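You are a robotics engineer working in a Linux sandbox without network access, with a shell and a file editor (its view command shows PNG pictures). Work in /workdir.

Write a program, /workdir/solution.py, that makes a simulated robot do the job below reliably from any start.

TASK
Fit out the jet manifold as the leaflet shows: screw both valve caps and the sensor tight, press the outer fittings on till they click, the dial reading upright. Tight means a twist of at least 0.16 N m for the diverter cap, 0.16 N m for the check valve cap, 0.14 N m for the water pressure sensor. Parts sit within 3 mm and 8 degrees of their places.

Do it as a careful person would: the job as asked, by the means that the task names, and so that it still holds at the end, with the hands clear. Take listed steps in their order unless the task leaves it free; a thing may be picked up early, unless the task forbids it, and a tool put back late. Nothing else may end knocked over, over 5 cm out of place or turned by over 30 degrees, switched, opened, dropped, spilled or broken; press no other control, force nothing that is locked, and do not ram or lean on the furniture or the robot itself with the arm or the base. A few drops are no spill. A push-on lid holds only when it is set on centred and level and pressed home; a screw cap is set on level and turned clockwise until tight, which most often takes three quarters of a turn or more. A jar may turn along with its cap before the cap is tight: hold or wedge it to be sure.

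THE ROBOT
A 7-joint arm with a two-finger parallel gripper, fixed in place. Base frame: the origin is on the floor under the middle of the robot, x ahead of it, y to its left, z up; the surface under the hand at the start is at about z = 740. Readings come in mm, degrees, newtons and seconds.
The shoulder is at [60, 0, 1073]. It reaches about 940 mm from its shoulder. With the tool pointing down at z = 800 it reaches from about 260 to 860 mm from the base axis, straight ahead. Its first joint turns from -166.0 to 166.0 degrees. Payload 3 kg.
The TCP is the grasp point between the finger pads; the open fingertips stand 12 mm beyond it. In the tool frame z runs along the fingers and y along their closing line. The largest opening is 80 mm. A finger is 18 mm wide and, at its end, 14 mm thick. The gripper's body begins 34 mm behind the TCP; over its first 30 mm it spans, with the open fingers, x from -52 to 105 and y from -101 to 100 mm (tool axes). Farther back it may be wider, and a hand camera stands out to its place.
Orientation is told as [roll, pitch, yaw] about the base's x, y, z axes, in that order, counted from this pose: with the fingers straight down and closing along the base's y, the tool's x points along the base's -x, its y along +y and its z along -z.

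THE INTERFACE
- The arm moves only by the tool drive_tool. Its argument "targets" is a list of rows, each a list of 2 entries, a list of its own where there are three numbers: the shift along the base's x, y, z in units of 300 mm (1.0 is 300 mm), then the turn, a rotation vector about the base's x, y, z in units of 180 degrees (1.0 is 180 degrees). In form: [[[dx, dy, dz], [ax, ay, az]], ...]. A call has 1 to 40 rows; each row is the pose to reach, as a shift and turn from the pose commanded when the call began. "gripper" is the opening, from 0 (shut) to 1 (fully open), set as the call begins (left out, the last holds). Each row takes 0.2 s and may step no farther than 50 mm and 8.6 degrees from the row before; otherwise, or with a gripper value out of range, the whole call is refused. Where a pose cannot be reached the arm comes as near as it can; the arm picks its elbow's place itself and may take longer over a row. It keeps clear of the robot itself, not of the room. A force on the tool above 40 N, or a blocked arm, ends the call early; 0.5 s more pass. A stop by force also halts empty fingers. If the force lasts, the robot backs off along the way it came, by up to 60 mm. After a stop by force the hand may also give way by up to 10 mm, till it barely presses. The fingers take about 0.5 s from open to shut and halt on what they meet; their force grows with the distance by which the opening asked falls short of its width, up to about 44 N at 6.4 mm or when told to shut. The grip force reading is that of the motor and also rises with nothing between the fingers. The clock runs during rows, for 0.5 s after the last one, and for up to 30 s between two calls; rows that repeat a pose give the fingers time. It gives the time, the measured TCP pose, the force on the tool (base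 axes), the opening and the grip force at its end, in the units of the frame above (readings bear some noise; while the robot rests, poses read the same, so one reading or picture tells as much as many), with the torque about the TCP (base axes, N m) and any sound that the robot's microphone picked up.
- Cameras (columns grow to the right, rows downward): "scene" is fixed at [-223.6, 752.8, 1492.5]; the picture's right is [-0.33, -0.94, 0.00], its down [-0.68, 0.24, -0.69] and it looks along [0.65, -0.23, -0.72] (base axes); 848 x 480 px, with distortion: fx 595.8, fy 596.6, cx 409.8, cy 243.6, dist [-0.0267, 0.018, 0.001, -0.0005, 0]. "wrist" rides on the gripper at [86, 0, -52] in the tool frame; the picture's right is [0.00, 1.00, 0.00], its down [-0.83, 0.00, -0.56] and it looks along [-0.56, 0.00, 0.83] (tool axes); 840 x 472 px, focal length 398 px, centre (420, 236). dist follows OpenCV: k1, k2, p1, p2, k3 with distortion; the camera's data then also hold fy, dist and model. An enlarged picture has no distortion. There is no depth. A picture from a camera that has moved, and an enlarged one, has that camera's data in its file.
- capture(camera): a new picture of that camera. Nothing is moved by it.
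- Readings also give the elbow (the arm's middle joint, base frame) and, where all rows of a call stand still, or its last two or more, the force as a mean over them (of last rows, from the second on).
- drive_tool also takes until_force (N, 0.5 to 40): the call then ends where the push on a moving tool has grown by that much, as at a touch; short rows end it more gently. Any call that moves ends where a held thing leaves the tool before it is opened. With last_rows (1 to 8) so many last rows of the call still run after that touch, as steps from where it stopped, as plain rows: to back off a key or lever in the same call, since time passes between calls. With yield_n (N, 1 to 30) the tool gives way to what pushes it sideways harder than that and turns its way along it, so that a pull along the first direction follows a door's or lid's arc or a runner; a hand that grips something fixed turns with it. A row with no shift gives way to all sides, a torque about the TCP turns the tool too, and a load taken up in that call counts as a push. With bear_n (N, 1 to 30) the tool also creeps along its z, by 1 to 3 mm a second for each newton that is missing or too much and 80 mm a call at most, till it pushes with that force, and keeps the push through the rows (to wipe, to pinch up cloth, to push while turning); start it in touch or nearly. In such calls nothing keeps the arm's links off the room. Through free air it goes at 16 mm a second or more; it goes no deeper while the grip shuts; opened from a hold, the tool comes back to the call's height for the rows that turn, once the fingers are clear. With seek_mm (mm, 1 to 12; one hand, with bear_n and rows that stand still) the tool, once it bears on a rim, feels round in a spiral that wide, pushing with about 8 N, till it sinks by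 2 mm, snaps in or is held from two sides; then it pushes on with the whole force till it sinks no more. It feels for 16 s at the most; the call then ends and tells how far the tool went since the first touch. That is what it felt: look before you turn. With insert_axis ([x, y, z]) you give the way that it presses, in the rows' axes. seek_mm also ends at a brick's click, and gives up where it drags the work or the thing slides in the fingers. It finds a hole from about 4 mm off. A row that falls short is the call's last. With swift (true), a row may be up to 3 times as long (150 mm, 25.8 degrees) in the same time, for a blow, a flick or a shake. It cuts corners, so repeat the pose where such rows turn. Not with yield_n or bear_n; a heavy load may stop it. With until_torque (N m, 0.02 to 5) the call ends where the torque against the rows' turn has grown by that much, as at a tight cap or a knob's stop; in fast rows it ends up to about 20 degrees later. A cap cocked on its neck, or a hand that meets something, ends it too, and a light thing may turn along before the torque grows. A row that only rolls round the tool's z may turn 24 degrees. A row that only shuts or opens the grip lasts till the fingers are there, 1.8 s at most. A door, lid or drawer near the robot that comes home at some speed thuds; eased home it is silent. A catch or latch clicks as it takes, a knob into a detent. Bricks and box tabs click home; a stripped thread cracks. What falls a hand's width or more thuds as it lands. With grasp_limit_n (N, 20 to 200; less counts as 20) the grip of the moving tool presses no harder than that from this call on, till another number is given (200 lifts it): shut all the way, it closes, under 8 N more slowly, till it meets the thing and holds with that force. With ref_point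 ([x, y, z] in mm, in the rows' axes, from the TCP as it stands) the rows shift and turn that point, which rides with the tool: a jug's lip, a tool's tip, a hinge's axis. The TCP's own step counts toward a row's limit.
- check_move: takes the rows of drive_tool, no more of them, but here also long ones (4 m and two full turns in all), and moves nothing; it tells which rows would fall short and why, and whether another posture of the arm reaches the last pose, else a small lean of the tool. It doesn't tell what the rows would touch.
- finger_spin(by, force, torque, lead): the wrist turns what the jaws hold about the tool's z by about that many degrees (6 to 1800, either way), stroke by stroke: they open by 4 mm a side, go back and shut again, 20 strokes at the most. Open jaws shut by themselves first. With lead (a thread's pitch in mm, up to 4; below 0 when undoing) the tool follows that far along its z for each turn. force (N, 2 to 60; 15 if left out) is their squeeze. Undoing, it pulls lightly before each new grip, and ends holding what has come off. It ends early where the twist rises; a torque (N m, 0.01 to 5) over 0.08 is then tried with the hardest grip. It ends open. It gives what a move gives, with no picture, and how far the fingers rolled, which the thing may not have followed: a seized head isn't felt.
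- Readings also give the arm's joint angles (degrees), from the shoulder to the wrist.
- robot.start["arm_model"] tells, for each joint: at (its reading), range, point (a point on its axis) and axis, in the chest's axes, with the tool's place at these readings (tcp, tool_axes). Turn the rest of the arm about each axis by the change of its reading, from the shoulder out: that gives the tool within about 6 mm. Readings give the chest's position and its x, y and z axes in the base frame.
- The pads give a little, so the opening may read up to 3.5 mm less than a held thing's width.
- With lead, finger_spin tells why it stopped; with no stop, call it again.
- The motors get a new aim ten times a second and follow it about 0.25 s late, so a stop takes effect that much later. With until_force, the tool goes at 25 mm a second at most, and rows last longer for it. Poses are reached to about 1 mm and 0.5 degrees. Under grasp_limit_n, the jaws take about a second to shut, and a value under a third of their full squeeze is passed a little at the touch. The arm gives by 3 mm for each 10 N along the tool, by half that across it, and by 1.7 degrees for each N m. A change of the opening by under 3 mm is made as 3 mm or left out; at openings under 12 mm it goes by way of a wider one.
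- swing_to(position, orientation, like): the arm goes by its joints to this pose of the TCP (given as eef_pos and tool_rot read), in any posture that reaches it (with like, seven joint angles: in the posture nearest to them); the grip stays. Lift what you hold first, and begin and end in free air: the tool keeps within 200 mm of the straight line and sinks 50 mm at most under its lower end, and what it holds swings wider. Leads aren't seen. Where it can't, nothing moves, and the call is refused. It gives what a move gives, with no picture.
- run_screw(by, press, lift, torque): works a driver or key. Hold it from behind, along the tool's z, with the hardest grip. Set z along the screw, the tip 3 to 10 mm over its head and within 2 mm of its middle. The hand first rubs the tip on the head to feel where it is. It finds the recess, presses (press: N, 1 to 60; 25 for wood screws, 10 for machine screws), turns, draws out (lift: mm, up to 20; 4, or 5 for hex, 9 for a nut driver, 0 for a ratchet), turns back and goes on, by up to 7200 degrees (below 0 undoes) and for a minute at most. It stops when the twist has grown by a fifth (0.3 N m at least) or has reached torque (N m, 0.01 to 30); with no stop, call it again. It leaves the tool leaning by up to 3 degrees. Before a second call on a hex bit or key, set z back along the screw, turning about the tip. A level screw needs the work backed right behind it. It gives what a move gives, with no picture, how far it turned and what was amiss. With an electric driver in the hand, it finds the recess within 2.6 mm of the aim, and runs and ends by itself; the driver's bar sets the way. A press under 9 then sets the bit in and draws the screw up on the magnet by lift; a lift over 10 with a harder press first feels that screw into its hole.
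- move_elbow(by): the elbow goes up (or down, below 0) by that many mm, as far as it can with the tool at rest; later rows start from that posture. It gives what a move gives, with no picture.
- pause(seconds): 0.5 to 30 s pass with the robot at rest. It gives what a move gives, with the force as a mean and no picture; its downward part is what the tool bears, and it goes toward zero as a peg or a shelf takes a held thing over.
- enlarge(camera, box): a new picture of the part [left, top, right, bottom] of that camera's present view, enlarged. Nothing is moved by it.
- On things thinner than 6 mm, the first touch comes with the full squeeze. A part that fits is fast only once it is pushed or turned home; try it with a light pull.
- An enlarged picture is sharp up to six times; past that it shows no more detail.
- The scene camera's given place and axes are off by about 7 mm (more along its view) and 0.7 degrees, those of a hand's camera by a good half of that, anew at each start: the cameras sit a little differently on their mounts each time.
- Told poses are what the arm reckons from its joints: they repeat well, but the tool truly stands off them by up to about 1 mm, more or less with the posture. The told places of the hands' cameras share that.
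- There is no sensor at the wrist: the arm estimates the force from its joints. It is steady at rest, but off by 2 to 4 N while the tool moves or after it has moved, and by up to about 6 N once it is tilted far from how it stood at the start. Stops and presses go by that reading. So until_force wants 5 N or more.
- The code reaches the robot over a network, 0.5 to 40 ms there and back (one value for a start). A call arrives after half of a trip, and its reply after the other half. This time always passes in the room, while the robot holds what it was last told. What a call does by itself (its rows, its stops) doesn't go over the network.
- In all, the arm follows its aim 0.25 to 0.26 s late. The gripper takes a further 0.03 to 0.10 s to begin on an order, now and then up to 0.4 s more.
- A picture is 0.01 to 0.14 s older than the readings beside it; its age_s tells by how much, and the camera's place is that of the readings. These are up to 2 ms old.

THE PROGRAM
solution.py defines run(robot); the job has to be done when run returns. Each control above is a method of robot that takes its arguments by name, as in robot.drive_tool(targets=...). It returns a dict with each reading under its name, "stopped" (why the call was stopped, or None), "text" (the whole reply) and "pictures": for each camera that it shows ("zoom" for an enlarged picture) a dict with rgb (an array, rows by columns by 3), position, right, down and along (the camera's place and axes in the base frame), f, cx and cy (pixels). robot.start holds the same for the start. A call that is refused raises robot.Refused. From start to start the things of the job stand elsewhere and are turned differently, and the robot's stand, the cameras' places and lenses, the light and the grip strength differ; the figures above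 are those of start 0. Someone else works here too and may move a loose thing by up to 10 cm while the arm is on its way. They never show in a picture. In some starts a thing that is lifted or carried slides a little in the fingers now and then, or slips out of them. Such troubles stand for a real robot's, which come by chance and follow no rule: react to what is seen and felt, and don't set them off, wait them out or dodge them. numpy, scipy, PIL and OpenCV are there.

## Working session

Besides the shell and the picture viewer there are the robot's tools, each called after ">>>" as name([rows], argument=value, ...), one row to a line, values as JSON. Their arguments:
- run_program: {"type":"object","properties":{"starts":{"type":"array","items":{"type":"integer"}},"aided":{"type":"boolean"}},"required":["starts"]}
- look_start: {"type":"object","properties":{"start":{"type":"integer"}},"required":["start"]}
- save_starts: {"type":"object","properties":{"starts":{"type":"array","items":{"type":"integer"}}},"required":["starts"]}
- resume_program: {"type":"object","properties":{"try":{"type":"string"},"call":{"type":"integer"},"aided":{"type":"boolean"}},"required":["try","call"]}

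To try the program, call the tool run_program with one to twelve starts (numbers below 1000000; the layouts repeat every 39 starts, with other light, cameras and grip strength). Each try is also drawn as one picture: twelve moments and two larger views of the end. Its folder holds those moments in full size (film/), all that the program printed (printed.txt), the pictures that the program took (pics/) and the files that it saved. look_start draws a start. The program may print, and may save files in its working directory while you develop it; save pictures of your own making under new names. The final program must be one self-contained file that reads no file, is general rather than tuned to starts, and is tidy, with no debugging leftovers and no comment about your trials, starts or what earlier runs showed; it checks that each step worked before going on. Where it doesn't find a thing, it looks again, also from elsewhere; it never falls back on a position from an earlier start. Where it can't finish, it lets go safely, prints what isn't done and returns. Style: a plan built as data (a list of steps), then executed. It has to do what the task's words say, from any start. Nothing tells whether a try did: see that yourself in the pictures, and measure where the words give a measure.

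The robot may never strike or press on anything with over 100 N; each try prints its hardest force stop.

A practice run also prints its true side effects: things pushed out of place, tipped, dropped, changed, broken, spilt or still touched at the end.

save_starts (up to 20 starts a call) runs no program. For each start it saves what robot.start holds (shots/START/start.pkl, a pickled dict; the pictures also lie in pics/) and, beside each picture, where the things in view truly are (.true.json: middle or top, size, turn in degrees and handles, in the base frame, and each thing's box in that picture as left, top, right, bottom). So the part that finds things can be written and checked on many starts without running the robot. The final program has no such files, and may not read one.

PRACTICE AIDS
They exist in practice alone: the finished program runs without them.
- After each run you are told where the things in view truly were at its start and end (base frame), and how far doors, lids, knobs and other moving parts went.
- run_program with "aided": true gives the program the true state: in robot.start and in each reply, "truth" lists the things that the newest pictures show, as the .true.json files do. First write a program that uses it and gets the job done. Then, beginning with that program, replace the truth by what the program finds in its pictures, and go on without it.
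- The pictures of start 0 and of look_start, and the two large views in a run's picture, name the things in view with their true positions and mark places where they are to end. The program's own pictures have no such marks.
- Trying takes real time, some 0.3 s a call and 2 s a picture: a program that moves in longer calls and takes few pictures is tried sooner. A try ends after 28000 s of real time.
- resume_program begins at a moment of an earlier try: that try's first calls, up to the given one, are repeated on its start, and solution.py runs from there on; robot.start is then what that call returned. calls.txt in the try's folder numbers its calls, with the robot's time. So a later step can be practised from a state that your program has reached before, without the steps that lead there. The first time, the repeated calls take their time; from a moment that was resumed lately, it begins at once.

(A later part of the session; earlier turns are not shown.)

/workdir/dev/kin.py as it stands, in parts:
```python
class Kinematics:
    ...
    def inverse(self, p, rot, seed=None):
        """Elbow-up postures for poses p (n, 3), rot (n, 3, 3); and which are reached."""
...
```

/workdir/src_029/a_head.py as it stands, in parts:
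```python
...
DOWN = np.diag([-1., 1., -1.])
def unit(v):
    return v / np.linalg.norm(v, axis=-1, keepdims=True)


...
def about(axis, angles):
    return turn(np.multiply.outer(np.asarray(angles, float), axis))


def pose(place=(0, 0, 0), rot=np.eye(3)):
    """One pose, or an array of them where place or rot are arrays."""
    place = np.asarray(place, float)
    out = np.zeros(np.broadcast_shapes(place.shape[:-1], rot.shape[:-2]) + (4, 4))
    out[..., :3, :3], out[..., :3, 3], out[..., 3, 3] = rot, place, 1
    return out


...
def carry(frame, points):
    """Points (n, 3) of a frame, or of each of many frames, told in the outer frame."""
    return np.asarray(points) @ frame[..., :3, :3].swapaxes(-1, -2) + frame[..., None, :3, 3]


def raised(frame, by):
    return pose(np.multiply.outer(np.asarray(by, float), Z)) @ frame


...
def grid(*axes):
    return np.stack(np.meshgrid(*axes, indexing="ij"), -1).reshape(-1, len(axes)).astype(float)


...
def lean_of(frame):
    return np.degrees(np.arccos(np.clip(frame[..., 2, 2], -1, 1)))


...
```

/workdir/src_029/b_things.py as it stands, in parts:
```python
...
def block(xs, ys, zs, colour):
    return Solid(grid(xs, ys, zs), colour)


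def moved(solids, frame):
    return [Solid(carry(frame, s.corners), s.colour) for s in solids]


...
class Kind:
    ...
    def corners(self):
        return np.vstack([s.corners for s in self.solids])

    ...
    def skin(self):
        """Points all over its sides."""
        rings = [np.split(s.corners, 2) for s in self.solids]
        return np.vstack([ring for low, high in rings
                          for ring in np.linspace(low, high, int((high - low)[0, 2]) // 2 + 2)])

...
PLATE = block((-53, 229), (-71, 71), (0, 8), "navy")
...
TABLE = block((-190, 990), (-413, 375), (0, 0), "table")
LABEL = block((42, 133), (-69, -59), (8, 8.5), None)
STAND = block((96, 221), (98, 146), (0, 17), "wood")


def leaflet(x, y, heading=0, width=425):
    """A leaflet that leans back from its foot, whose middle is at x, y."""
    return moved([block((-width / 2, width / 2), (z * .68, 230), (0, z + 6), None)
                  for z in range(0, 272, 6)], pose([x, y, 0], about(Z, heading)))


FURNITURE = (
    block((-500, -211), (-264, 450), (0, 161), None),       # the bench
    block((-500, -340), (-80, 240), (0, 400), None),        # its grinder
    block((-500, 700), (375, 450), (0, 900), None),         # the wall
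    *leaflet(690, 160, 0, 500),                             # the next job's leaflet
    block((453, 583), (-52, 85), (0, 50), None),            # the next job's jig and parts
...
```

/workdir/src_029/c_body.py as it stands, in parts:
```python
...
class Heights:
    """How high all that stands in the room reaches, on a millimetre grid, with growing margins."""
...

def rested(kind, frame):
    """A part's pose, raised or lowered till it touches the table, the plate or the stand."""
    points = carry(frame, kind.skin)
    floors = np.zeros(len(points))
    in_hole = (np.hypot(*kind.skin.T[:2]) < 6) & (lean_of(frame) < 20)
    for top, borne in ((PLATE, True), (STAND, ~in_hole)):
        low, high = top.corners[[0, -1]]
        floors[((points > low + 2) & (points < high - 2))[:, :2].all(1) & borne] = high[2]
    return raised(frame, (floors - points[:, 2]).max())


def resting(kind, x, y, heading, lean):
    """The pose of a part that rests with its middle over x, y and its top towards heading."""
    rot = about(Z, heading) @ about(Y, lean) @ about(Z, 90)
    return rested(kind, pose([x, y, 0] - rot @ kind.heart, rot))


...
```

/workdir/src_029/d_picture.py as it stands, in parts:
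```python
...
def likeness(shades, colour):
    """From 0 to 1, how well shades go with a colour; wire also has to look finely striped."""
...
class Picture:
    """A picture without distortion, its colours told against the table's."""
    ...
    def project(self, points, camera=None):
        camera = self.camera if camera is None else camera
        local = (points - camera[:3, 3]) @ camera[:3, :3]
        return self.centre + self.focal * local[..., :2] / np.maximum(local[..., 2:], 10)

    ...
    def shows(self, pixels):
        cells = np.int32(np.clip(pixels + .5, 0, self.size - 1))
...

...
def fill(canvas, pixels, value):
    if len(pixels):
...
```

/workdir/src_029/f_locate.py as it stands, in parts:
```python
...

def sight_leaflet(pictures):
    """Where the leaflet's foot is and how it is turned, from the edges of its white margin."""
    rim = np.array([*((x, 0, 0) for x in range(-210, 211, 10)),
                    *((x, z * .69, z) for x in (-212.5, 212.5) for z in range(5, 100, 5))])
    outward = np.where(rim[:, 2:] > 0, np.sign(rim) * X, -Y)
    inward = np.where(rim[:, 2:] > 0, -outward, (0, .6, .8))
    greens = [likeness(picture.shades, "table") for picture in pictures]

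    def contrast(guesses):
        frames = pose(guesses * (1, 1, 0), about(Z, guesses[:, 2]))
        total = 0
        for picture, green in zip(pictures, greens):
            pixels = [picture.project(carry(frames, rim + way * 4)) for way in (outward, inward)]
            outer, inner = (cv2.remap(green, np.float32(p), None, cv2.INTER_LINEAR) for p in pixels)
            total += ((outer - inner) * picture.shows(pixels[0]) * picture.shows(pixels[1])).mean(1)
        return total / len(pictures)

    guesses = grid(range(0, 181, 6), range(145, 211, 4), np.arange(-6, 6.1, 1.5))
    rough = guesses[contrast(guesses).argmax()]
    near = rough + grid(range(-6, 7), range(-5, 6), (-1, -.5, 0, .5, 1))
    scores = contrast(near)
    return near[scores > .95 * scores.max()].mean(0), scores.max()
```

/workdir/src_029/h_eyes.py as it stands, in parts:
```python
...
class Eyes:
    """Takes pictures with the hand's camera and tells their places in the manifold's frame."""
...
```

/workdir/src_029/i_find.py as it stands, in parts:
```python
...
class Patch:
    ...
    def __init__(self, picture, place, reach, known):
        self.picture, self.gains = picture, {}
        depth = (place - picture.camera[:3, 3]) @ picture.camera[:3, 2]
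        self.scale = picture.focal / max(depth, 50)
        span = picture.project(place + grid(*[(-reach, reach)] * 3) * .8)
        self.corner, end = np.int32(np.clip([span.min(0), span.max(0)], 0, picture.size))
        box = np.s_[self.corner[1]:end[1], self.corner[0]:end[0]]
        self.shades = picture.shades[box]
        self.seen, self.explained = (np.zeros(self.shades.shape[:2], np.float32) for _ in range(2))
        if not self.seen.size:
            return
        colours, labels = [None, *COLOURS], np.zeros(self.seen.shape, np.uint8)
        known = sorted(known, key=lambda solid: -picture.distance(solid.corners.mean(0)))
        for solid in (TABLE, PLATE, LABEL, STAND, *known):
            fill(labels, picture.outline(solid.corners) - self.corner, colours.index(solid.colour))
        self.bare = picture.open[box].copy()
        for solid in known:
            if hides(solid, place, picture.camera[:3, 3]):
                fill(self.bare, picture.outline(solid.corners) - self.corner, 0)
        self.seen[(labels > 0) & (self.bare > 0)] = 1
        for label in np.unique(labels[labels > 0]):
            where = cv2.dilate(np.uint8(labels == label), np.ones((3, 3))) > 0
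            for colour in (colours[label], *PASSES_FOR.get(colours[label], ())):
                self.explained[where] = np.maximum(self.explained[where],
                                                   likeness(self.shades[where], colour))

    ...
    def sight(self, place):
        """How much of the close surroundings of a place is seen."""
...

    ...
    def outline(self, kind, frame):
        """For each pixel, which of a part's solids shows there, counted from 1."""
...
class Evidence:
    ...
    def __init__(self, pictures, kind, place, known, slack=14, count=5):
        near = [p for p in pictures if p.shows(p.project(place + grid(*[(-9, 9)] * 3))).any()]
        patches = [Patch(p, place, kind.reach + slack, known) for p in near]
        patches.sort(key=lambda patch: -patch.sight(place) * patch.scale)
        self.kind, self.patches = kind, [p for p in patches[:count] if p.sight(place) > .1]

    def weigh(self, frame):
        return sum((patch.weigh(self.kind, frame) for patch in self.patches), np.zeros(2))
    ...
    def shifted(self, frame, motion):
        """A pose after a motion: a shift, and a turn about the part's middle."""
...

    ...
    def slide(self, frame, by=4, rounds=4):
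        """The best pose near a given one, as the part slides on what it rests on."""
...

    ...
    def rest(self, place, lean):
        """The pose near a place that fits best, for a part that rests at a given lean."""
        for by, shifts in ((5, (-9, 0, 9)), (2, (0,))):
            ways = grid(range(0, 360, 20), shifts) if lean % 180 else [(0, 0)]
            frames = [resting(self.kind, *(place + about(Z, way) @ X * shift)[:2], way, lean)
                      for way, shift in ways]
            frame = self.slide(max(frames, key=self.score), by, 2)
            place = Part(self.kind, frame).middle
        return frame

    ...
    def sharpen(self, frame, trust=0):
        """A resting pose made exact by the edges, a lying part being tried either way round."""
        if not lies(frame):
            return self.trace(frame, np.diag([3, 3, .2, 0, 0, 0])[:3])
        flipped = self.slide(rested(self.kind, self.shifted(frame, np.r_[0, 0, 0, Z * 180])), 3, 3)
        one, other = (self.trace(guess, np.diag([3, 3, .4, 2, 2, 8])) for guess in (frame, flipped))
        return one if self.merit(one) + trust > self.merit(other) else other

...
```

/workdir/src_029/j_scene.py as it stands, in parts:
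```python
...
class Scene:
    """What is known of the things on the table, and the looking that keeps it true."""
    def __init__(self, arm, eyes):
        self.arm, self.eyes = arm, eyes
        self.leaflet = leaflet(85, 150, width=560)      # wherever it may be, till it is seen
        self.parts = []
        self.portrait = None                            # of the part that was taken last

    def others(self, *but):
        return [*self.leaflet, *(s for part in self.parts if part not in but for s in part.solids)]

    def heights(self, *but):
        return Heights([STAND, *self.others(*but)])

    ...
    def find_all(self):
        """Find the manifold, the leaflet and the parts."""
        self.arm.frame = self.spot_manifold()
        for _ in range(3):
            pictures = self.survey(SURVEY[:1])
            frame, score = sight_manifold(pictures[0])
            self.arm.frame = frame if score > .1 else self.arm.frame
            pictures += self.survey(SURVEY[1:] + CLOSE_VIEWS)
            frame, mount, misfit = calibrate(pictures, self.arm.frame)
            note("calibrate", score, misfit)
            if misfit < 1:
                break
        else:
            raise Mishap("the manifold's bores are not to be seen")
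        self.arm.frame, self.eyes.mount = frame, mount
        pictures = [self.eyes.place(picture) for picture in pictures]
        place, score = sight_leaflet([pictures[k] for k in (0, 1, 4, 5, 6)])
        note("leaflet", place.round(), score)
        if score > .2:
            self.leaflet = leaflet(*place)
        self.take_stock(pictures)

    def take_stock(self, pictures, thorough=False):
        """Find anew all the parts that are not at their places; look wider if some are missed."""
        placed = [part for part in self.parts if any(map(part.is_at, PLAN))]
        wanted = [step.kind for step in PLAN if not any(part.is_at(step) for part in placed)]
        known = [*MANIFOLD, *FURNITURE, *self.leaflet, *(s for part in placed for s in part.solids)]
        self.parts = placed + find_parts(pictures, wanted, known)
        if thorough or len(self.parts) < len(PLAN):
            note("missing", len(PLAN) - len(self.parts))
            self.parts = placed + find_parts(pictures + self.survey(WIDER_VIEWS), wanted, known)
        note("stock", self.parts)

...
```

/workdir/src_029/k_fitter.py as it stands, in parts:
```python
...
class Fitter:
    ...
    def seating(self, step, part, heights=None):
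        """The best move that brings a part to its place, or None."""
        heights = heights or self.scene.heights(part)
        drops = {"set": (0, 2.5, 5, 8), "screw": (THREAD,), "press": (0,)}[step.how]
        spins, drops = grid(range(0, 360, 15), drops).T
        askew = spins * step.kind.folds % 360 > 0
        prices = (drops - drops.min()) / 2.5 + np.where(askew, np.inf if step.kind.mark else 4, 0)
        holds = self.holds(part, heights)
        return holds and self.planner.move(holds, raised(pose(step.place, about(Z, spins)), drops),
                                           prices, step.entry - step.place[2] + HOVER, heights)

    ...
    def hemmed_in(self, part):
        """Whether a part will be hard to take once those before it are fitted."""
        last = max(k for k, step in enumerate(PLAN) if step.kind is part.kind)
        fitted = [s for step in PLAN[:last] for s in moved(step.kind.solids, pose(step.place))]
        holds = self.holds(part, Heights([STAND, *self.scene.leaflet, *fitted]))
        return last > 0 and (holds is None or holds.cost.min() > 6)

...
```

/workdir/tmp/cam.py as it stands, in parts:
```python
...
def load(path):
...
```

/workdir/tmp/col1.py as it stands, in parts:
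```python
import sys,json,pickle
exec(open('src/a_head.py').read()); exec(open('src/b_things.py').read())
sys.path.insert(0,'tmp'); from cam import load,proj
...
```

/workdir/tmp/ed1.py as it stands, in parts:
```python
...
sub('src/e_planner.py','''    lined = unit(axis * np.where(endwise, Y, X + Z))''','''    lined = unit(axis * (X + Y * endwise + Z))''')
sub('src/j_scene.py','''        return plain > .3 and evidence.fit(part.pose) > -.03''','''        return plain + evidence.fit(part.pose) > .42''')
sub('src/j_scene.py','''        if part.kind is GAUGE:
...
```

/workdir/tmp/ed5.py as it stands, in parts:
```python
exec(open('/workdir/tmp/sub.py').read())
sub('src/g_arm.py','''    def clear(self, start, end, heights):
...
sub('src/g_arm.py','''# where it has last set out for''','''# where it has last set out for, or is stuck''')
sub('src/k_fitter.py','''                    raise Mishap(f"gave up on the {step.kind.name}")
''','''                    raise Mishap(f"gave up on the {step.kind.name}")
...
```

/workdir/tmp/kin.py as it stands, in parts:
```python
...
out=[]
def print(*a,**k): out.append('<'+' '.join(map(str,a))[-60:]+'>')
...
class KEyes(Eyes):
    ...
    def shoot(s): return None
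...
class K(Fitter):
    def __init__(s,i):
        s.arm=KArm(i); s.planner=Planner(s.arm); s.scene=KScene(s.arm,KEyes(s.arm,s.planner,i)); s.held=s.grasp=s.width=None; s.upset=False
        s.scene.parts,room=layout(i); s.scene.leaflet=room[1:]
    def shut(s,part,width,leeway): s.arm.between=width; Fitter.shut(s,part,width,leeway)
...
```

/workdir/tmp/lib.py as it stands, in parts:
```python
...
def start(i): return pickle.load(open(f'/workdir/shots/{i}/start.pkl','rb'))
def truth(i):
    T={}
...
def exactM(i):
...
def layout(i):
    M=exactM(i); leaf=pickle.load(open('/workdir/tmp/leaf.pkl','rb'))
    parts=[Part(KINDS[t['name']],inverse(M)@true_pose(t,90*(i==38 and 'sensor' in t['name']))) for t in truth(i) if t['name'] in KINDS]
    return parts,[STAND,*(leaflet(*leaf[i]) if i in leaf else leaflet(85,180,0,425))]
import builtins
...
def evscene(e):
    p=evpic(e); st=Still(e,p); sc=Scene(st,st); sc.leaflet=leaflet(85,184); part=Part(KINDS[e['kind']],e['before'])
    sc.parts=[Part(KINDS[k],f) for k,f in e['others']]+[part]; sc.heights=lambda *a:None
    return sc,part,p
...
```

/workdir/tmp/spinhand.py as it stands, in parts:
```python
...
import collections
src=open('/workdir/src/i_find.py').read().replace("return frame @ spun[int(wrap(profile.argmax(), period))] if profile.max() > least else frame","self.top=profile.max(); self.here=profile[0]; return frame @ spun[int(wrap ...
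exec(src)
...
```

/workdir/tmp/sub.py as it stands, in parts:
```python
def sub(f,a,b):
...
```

```bash
cd /workdir && cat > tmp/ed6.py <<'EOF'
exec(open('/workdir/tmp/sub.py').read())
sub('src/b_things.py','''STAND = block((96, 221), (98, 146), (0, 17), "wood")

''','''

def stand(x, y, heading):
    """The gauge's wooden stand, with its middle at x, y."""
    return moved([block((-62.5, 62.5), (-24, 24), (0, 17), "wood")],
                 pose([x, y, 0], about(Z, heading)))

''')
sub('src/c_body.py','''def rested(kind, frame):
    """A part's pose, raised or lowered till it touches the table, the plate or the stand."""
    points = carry(frame, kind.skin)
    floors = np.zeros(len(points))
    in_hole = (np.hypot(*kind.skin.T[:2]) < 6) & (lean_of(frame) < 20)
    for top, borne in ((PLATE, True), (STAND, ~in_hole)):
        low, high = top.corners[[0, -1]]
        floors[((points > low + 2) & (points < high - 2))[:, :2].all(1) & borne] = high[2]
    return raised(frame, (floors - points[:, 2]).max())


def resting(kind, x, y, heading, lean):
''','''def rested(kind, frame, stands=()):
    """A part's pose, raised or lowered till it touches the table, the plate or a stand."""
    points = carry(frame, kind.skin)
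    floors = np.zeros(len(points))
    in_hole = (np.hypot(*kind.skin.T[:2]) < 6) & (lean_of(frame) < 20)
    for top, borne in ((PLATE, True), *product(stands, [~in_hole])):
        sides = top.corners[[2, 4]] - top.corners[0]
        along = (points - top.corners[0]) @ unit(sides).T
        over = ((along > 2) & (along < np.linalg.norm(sides, axis=1) - 2)).all(1)
        floors[over & borne] = top.corners[-1, 2]
    return raised(frame, (floors - points[:, 2]).max())


def resting(kind, x, y, heading, lean, stands=()):
''')
sub('src/c_body.py','''    return rested(kind, pose([x, y, 0] - rot @ kind.heart, rot))''','''    return rested(kind, pose([x, y, 0] - rot @ kind.heart, rot), stands)''')
s=open('src/f_locate.py').read(); a=s.index('def sight_leaflet')
open('src/f_locate.py','w').write(s[:a]+'''def sight_edges(pictures, colour, on, off, guesses):
    """The x, y and heading, at or near one of the guesses, that best put some points on a colour
    and others just off it; and how well they do."""
    likes = [likeness(picture.shades, colour) for picture in pictures]

    def contrast(guesses):
        frames = pose(guesses * (1, 1, 0), about(Z, guesses[:, 2]))
        total = 0
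        for picture, like in zip(pictures, likes):
            pixels = [picture.project(carry(frames, points)) for points in (on, off)]
            more, less = (cv2.remap(like, np.float32(p), None, cv2.INTER_LINEAR) for p in pixels)
            total += ((more - less) * picture.shows(pixels[0]) * picture.shows(pixels[1])).mean(1)
        return total / len(pictures)

    rough = guesses[contrast(guesses).argmax()]
    near = rough + grid(range(-6, 7), range(-5, 6), np.arange(-2, 2.1, .5))
    scores = contrast(near)
    return near[scores >= scores.max() - .05 * abs(scores.max())].mean(0), scores.max()


def sight_leaflet(pictures):
    """Where the leaflet's foot is and how it is turned, from the edges of its white margin."""
    rim = np.array([*((x, 0, 0) for x in range(-210, 211, 10)),
                    *((x, z * .69, z) for x in (-212.5, 212.5) for z in range(5, 100, 5))])
    outward = np.where(rim[:, 2:] > 0, np.sign(rim) * X, -Y)
    inward = np.where(rim[:, 2:] > 0, -outward, (0, .6, .8))
    return sight_edges(pictures, "table", rim + outward * 4, rim + inward * 4,
                       grid(range(0, 181, 6), range(145, 211, 4), np.arange(-6, 6.1, 1.5)))


def sight_stand(pictures):
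    """Where the stand is and how it is turned, from the edges of its wooden top."""
    rim = np.vstack([grid(range(-54, 55, 18), (-23, 23), [16]),
                     grid((-61, 61), range(-15, 16, 10), [16])])
    outward = np.trunc(rim / (61, 23, 99))
    return sight_edges(pictures, "wood", rim - outward * 4, rim + outward * 4,
                       grid(range(0, 321, 7), range(90, 181, 5), range(-40, 41, 4)))
''')
sub('src/i_find.py','(TABLE, PLATE, LABEL, STAND, *known)','(TABLE, PLATE, LABEL, *known)')
sub('src/i_find.py','''        self.kind, self.patches = kind, [p for p in patches[:count] if p.sight(place) > .1]
''','''        self.kind, self.patches = kind, [p for p in patches[:count] if p.sight(place) > .1]
        self.stands = [solid for solid in known if solid.colour == "wood"]
''')
sub('src/i_find.py','''            frames = [resting(self.kind, *(place + about(Z, way) @ X * shift)[:2], way, lean)
                      for way, shift in ways]
''','''            frames = [resting(self.kind, *(place + about(Z, way) @ X * shift)[:2], way, lean,
                              self.stands) for way, shift in ways]
''')
sub('src/i_find.py','''        flipped = self.slide(rested(self.kind, self.shifted(frame, np.r_[0, 0, 0, Z * 180])), 3, 3)
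''','''        flipped = rested(self.kind, self.shifted(frame, np.r_[0, 0, 0, Z * 180]), self.stands)
        flipped = self.slide(flipped, 3, 3)
''')
sub('src/i_find.py','''        for solid in known:
            fill(free, picture.outline(solid.corners), 0)
''','''        for solid in known:
            if solid.colour != "wood":          # a part may be on the stand
                fill(free, picture.outline(solid.corners), 0)
''')
sub('src/j_scene.py','''        self.leaflet = leaflet(85, 150, width=560)      # wherever it may be, till it is seen
''','''        self.props = leaflet(85, 150, width=560)        # the leaflet and the stand, once seen
''')
sub('src/j_scene.py','[*self.leaflet, *(s for part in self.parts if','[*self.props, *(s for part in self.parts if')
sub('src/j_scene.py','Heights([STAND, *self.others(*but)])','Heights(self.others(*but))')
sub('src/j_scene.py','''        place, score = sight_leaflet([pictures[k] for k in (0, 1, 4, 5, 6)])
        if score > .2:
            self.leaflet = leaflet(*place)
''','''        far_side = [pictures[k] for k in (0, 1, 4, 5, 6)]
        place, score = sight_leaflet(far_side)
        if score > .2:
            self.props = leaflet(*place)
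        place, score = sight_stand(far_side)
        if score > .1:
            self.props += stand(*place)
''')
sub('src/j_scene.py','*FURNITURE, *self.leaflet, *(s for','*FURNITURE, *self.props, *(s for')
sub('src/k_fitter.py','Heights([STAND, *self.scene.leaflet, *fitted])','Heights([*self.scene.props, *fitted])')
sub('src/k_fitter.py','np.inf if step.kind.mark else 4, 0)','np.inf if step.kind.mark else 8, 0)')
EOF
grep -n -A3 "sight_leaflet(\[" src/j_scene.py; python3 tmp/ed6.py
```

```text
64:        place, score = sight_leaflet([pictures[k] for k in (0, 1, 4, 5, 6)])
65-        note("leaflet", place.round(), score)
66-        if score > .2:
67-            self.leaflet = leaflet(*place)Traceback (most recent call last):
  File "/workdir/tmp/ed6.py", line 104, in <module>
    sub('src/j_scene.py','''        place, score = sight_leaflet([pictures[k] for k in (0, 1, 4, 5, 6)])
    ~~~^^^^^^^^^^^^^^^^^^^^^^^^^^^^^^^^^^^^^^^^^^^^^^^^^^^^^^^^^^^^^^^^^^^^^^^^^^^^^^^^^^^^^^^^^^^^^^^^^
            if score > .2:
            ^^^^^^^^^^^^^^
    ...<7 lines>...
                self.props += stand(*place)
                ^^^^^^^^^^^^^^^^^^^^^^^^^^^
    ''')
    ^^^^
  File "<string>", line 2, in sub
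AssertionError: ('src/j_scene.py', '        place, score = sight_leaflet([pictures[k] for k in (0, 1, 4, 5, 6)])\n        if score > .2:\n            self.leaflet = leaflet(*place)\n', 0)
```

```bash
cd /workdir && sed -i '/note("leaflet"/d' src/j_scene.py && python3 - <<'EOF'
s=open('/workdir/tmp/ed6.py').read(); a=s.index("sub('src/j_scene.py','''        place, score = sight_leaflet")
exec(open('/workdir/tmp/sub.py').read()); exec(s[a:])
EOF
sed -i 's/\[STAND,\*(leaflet(\*leaf\[i\]) if i in leaf else leaflet(85,180,0,425))\]/[None,*stand(158.5,122,0),*(leaflet(*leaf[i]) if i in leaf else leaflet(85,180,0,425))]/; s/sc.leaflet=leaflet(85,184)/sc.props=leaflet(85,184)+stand(158.5,122,0)/' tmp/lib.py; sed -i 's/scene.leaflet=/scene.props=/' tmp/kin.py tmp/dry.py
cat > tmp/reg2.py <<'EOF'
# find_all replayed on the first pictures of unaided runs
exec(open('/workdir/tmp/lib.py').read())
class Rep:
    def __init__(s,run,i):
        s.files=sorted(glob.glob(f'/workdir/runs/{run}/pics/*_wrist.json'),key=lambda f:int(f.split('/')[-1].split('_')[0])); s.k=0; s.frame=exactM(i); s.table=np.array([146.,178,164])
        st=start(i); d=st['pictures']['wrist']; rot=Rotation.from_euler('xyz',st['tool_rot'],degrees=True).as_matrix()
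        s.seat=inverse(pose(st['eef_pos'],rot@DOWN))@pose(d['position'],np.c_[d['right'],d['down'],d['along']]); s.mount=pose(); s.arm=s; s.width=80
    place=Eyes.place
    def rest(s): pass
    def capture(s,c,table):
        s.k+=1; f=s.files[s.k]; d=json.load(open(f)); d['rgb']=cv2.imread(f[:-4]+'png')[...,::-1].copy(); return Picture(d,table)
    def look(s,*a): return Eyes.shoot(s)
real=sight_stand
for pat in sys.argv[1:]:
    for run in sorted(map(os.path.basename,glob.glob('/workdir/runs/'+pat))):
        i=int(run.split('start')[1])%39; r=Rep(run,i); sc=Scene(r,r); sc.spot_manifold=lambda:r.frame; out=[]; t=time.time()
        def sight_stand(p):
            t=time.time(); o=real(p); out.append(f'stand {o[0].round()} {o[1]:.2f} {time.time()-t:.1f}s'); return o
        sc.find_all(); T=truth(i); worst=0
        for p in sc.parts:
            c=carry(p.pose,[Z*p.kind.length/2])[0]; L=[(np.linalg.norm(carry(inverse(r.frame),[x['centre']])[0]-c),x['tilt']) for x in T if x['name']==p.kind.name]
            if L and (min(L)[0]>3 or abs(min(L)[1]-lean_of(p.pose))>10): out.append(f'{p.kind.name} off {min(L)[0]:.0f} tilt {min(L)[1]}/{lean_of(p.pose):.0f}')
        print(run[9:],f'L{i}',len(sc.parts),r.k,*out,flush=True)
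EOF
export OMP_NUM_THREADS=1; (timeout 570 python3 tmp/reg2.py '028_*' '029_*' > tmp/r_a.txt 2>&1 & timeout 570 python3 tmp/reg2.py '030_*' '031_*' > tmp/r_b.txt 2>&1; wait); cat tmp/r_a.txt tmp/r_b.txt | cut -c1-160
```

```text
117 L0 14 11 stand [158. 122.   0.] 0.66 0.4s
122 L5 14 11 stand [158. 121.   0.] 0.65 0.4s blanking stopper off 3 tilt 90/90
126 L9 14 11 stand [158. 121.   0.] 0.74 0.5s
129 L12 14 11 stand [157. 121.   0.] 0.70 0.4s
130 L13 14 11 stand [158. 122.   0.] 0.64 0.4s
131 L14 14 11 stand [158. 121.   0.] 0.68 0.4s
133 L16 14 11 stand [158. 122.   0.] 0.66 0.5s
134 L17 14 11 stand [158. 121.   0.] 0.75 0.5s
135 L18 14 11 stand [158. 121.   0.] 0.72 0.5s
174 L18 14 11 stand [158. 121.  -0.] 0.75 0.5s
175 L19 14 11 stand [158. 121.  -0.] 0.70 0.5s
177 L21 14 11 stand [158. 121.   0.] 0.72 0.5s
182 L26 14 11 stand [158. 121.  -0.] 0.75 0.5s
184 L28 14 11 stand [158. 121.   0.] 0.69 0.5s
185 L29 14 11 stand [158. 121.   0.] 0.74 0.5s
186 L30 14 11 stand [158. 122.   0.] 0.65 0.6s
187 L31 14 11 stand [159. 122.   0.] 0.63 0.5s
188 L32 14 11 stand [158. 122.   0.] 0.66 0.4s
196 L1 14 11 stand [158. 121.   0.] 0.74 0.4s
197 L2 14 11 stand [166. 121.   3.] 0.60 0.4s
198 L3 14 11 stand [158. 122.   0.] 0.70 0.4s
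199 L4 14 11 stand [158. 121.  -0.] 0.81 0.4s
201 L6 14 11 stand [158. 121.  -0.] 0.75 0.4s
202 L7 14 11 stand [158. 123.  -0.] 0.65 0.4s
203 L8 14 11 stand [158. 121.   0.] 0.76 0.5s
205 L10 14 19 stand [157. 121.  -0.] 0.79 0.5s
206 L11 14 11 stand [155. 125.   3.] 0.56 0.5s
210 L15 14 11 stand [158. 122.  -0.] 0.65 0.5s
215 L20 14 11 stand [158. 121.   1.] 0.77 0.5s hose barb off 3 tilt 96/96
217 L22 14 11 stand [158. 121.  -0.] 0.74 0.5s
218 L23 14 11 stand [214. 114.   5.] 0.62 0.5s
219 L24 14 11 stand [158. 121.  -0.] 0.77 0.5s
220 L25 14 11 stand [158. 121.  -0.] 0.74 0.5s
222 L27 14 11 stand [158. 123.  -1.] 0.63 0.5s
228 L33 14 11 stand [158. 121.   0.] 0.71 0.5s
229 L34 14 11 stand [158. 121.   0.] 0.71 0.4s
```

```bash
cd /workdir && md5sum solution.py tmp/final_029.py && ls && ls src
```

```text
a3e09ed15c5b6f1660620fd545a7942d  solution.py
a3e09ed15c5b6f1660620fd545a7942d  tmp/final_029.py
dev
pics
runs
shots
solution.py
src
src_021
src_023
src_025
src_028
src_029
start0
tmp
a_head.py
b_things.py
c_body.py
d_picture.py
e_planner.py
f_locate.py
g_arm.py
h_eyes.py
i_find.py
j_scene.py
k_fitter.py
```

```bash
cd /workdir && diff -r src_029 src 2>/dev/null || diff -r tmp/src_029 src
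```

```text
diff -r src_029/b_things.py src/b_things.py
133c133,138
< STAND = block((96, 221), (98, 146), (0, 17), "wood")
---
> 
> 
> def stand(x, y, heading):
>     """The gauge's wooden stand, with its middle at x, y."""
>     return moved([block((-62.5, 62.5), (-24, 24), (0, 17), "wood")],
>                  pose([x, y, 0], about(Z, heading)))
diff -r src_029/c_body.py src/c_body.py
130,131c130,131
< def rested(kind, frame):
<     """A part's pose, raised or lowered till it touches the table, the plate or the stand."""
---
> def rested(kind, frame, stands=()):
>     """A part's pose, raised or lowered till it touches the table, the plate or a stand."""
135,137c135,139
<     for top, borne in ((PLATE, True), (STAND, ~in_hole)):
<         low, high = top.corners[[0, -1]]
<         floors[((points > low + 2) & (points < high - 2))[:, :2].all(1) & borne] = high[2]
---
>     for top, borne in ((PLATE, True), *product(stands, [~in_hole])):
>         sides = top.corners[[2, 4]] - top.corners[0]
>         along = (points - top.corners[0]) @ unit(sides).T
>         over = ((along > 2) & (along < np.linalg.norm(sides, axis=1) - 2)).all(1)
>         floors[over & borne] = top.corners[-1, 2]
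141c143
< def resting(kind, x, y, heading, lean):
---
> def resting(kind, x, y, heading, lean, stands=()):
144c146
<     return rested(kind, pose([x, y, 0] - rot @ kind.heart, rot))
---
>     return rested(kind, pose([x, y, 0] - rot @ kind.heart, rot), stands)
diff -r src_029/f_locate.py src/f_locate.py
109,115c109,112
< def sight_leaflet(pictures):
<     """Where the leaflet's foot is and how it is turned, from the edges of its white margin."""
<     rim = np.array([*((x, 0, 0) for x in range(-210, 211, 10)),
<                     *((x, z * .69, z) for x in (-212.5, 212.5) for z in range(5, 100, 5))])
<     outward = np.where(rim[:, 2:] > 0, np.sign(rim) * X, -Y)
<     inward = np.where(rim[:, 2:] > 0, -outward, (0, .6, .8))
<     greens = [likeness(picture.shades, "table") for picture in pictures]
---
> def sight_edges(pictures, colour, on, off, guesses):
>     """The x, y and heading, at or near one of the guesses, that best put some points on a colour
>     and others just off it; and how well they do."""
>     likes = [likeness(picture.shades, colour) for picture in pictures]
120,123c117,120
<         for picture, green in zip(pictures, greens):
<             pixels = [picture.project(carry(frames, rim + way * 4)) for way in (outward, inward)]
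<             outer, inner = (cv2.remap(green, np.float32(p), None, cv2.INTER_LINEAR) for p in pixels)
<             total += ((outer - inner) * picture.shows(pixels[0]) * picture.shows(pixels[1])).mean(1)
---
>         for picture, like in zip(pictures, likes):
>             pixels = [picture.project(carry(frames, points)) for points in (on, off)]
>             more, less = (cv2.remap(like, np.float32(p), None, cv2.INTER_LINEAR) for p in pixels)
>             total += ((more - less) * picture.shows(pixels[0]) * picture.shows(pixels[1])).mean(1)
126d122
<     guesses = grid(range(0, 181, 6), range(145, 211, 4), np.arange(-6, 6.1, 1.5))
128c124
<     near = rough + grid(range(-6, 7), range(-5, 6), (-1, -.5, 0, .5, 1))
---
>     near = rough + grid(range(-6, 7), range(-5, 6), np.arange(-2, 2.1, .5))
130c126,145
<     return near[scores > .95 * scores.max()].mean(0), scores.max()
---
>     return near[scores >= scores.max() - .05 * abs(scores.max())].mean(0), scores.max()
> 
> 
> def sight_leaflet(pictures):
>     """Where the leaflet's foot is and how it is turned, from the edges of its white margin."""
>     rim = np.array([*((x, 0, 0) for x in range(-210, 211, 10)),
>                     *((x, z * .69, z) for x in (-212.5, 212.5) for z in range(5, 100, 5))])
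>     outward = np.where(rim[:, 2:] > 0, np.sign(rim) * X, -Y)
>     inward = np.where(rim[:, 2:] > 0, -outward, (0, .6, .8))
>     return sight_edges(pictures, "table", rim + outward * 4, rim + inward * 4,
>                        grid(range(0, 181, 6), range(145, 211, 4), np.arange(-6, 6.1, 1.5)))
> 
> 
> def sight_stand(pictures):
>     """Where the stand is and how it is turned, from the edges of its wooden top."""
>     rim = np.vstack([grid(range(-54, 55, 18), (-23, 23), [16]),
>                      grid((-61, 61), range(-15, 16, 10), [16])])
>     outward = np.trunc(rim / (61, 23, 99))
>     return sight_edges(pictures, "wood", rim - outward * 4, rim + outward * 4,
>                        grid(range(0, 321, 7), range(90, 181, 5), range(-40, 41, 4)))
diff -r src_029/i_find.py src/i_find.py
46c46
<         for solid in (TABLE, PLATE, LABEL, STAND, *known):
---
>         for solid in (TABLE, PLATE, LABEL, *known):
117a118
>         self.stands = [solid for solid in known if solid.colour == "wood"]
166,167c167,168
<             frames = [resting(self.kind, *(place + about(Z, way) @ X * shift)[:2], way, lean)
<                       for way, shift in ways]
---
>             frames = [resting(self.kind, *(place + about(Z, way) @ X * shift)[:2], way, lean,
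>                               self.stands) for way, shift in ways]
190c191,192
<         flipped = self.slide(rested(self.kind, self.shifted(frame, np.r_[0, 0, 0, Z * 180])), 3, 3)
---
>         flipped = rested(self.kind, self.shifted(frame, np.r_[0, 0, 0, Z * 180]), self.stands)
>         flipped = self.slide(flipped, 3, 3)
270c272,273
<             fill(free, picture.outline(solid.corners), 0)
---
>             if solid.colour != "wood":          # a part may be on the stand
>                 fill(free, picture.outline(solid.corners), 0)
diff -r src_029/j_scene.py src/j_scene.py
8c8
<         self.leaflet = leaflet(85, 150, width=560)      # wherever it may be, till it is seen
---
>         self.props = leaflet(85, 150, width=560)        # the leaflet and the stand, once seen
13c13
<         return [*self.leaflet, *(s for part in self.parts if part not in but for s in part.solids)]
---
>         return [*self.props, *(s for part in self.parts if part not in but for s in part.solids)]
16c16
<         return Heights([STAND, *self.others(*but)])
---
>         return Heights(self.others(*but))
64,65c64,65
<         place, score = sight_leaflet([pictures[k] for k in (0, 1, 4, 5, 6)])
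<         note("leaflet", place.round(), score)
---
>         far_side = [pictures[k] for k in (0, 1, 4, 5, 6)]
>         place, score = sight_leaflet(far_side)
67c67,70
<             self.leaflet = leaflet(*place)
---
>             self.props = leaflet(*place)
>         place, score = sight_stand(far_side)
>         if score > .1:
>             self.props += stand(*place)
74c77
<         known = [*MANIFOLD, *FURNITURE, *self.leaflet, *(s for part in placed for s in part.solids)]
---
>         known = [*MANIFOLD, *FURNITURE, *self.props, *(s for part in placed for s in part.solids)]
diff -r src_029/k_fitter.py src/k_fitter.py
35c35
<         prices = (drops - drops.min()) / 2.5 + np.where(askew, np.inf if step.kind.mark else 4, 0)
---
>         prices = (drops - drops.min()) / 2.5 + np.where(askew, np.inf if step.kind.mark else 8, 0)
335c335
<         holds = self.holds(part, Heights([STAND, *self.scene.leaflet, *fitted]))
---
>         holds = self.holds(part, Heights([*self.scene.props, *fitted]))diff: tmp/src_029: No such file or directory
```

```bash
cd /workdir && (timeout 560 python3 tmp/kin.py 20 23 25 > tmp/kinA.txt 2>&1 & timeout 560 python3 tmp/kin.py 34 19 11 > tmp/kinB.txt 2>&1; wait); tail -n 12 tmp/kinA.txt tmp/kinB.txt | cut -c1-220
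```

```text
==> tmp/kinA.txt <==
20 ok 77s s:ensor s: barb s:opper s: barb s:n cap
23 ok 40s s: barb s:ensor
25 ok 85s s: barb s: barb s:opper s: barb

==> tmp/kinB.txt <==
34 ok 59s s: barb s: barb s:ensor
19 ok 47s s: barb s: barb s:opper s:gauge
11 ok 51s s: barb s:opper s: barb
```

```bash
cd /workdir && python3 tmp/final.py && cp solution.py tmp/final_032.py && rm -rf src_032 && cp -r src src_032 && md5sum solution.py && wc -l solution.py && python3 -c "import ast;ast.parse(open('solution.py').read())" && grep -n "note(" solution.py | head
```

```text
1986 lines
a0f52fe90758f9e2659a56410ce91e50  solution.py
1986 solution.py
928:        self.note(robot.start)
933:    def note(self, reply):
961:        self.note(self.robot.drive_tool(targets=[
981:        self.note(self.robot.pause(seconds=.5))
994:        self.note(reply)
1003:            self.note(self.robot.swing_to(position=aim[:3, 3].tolist(), like=joints.tolist(),
```

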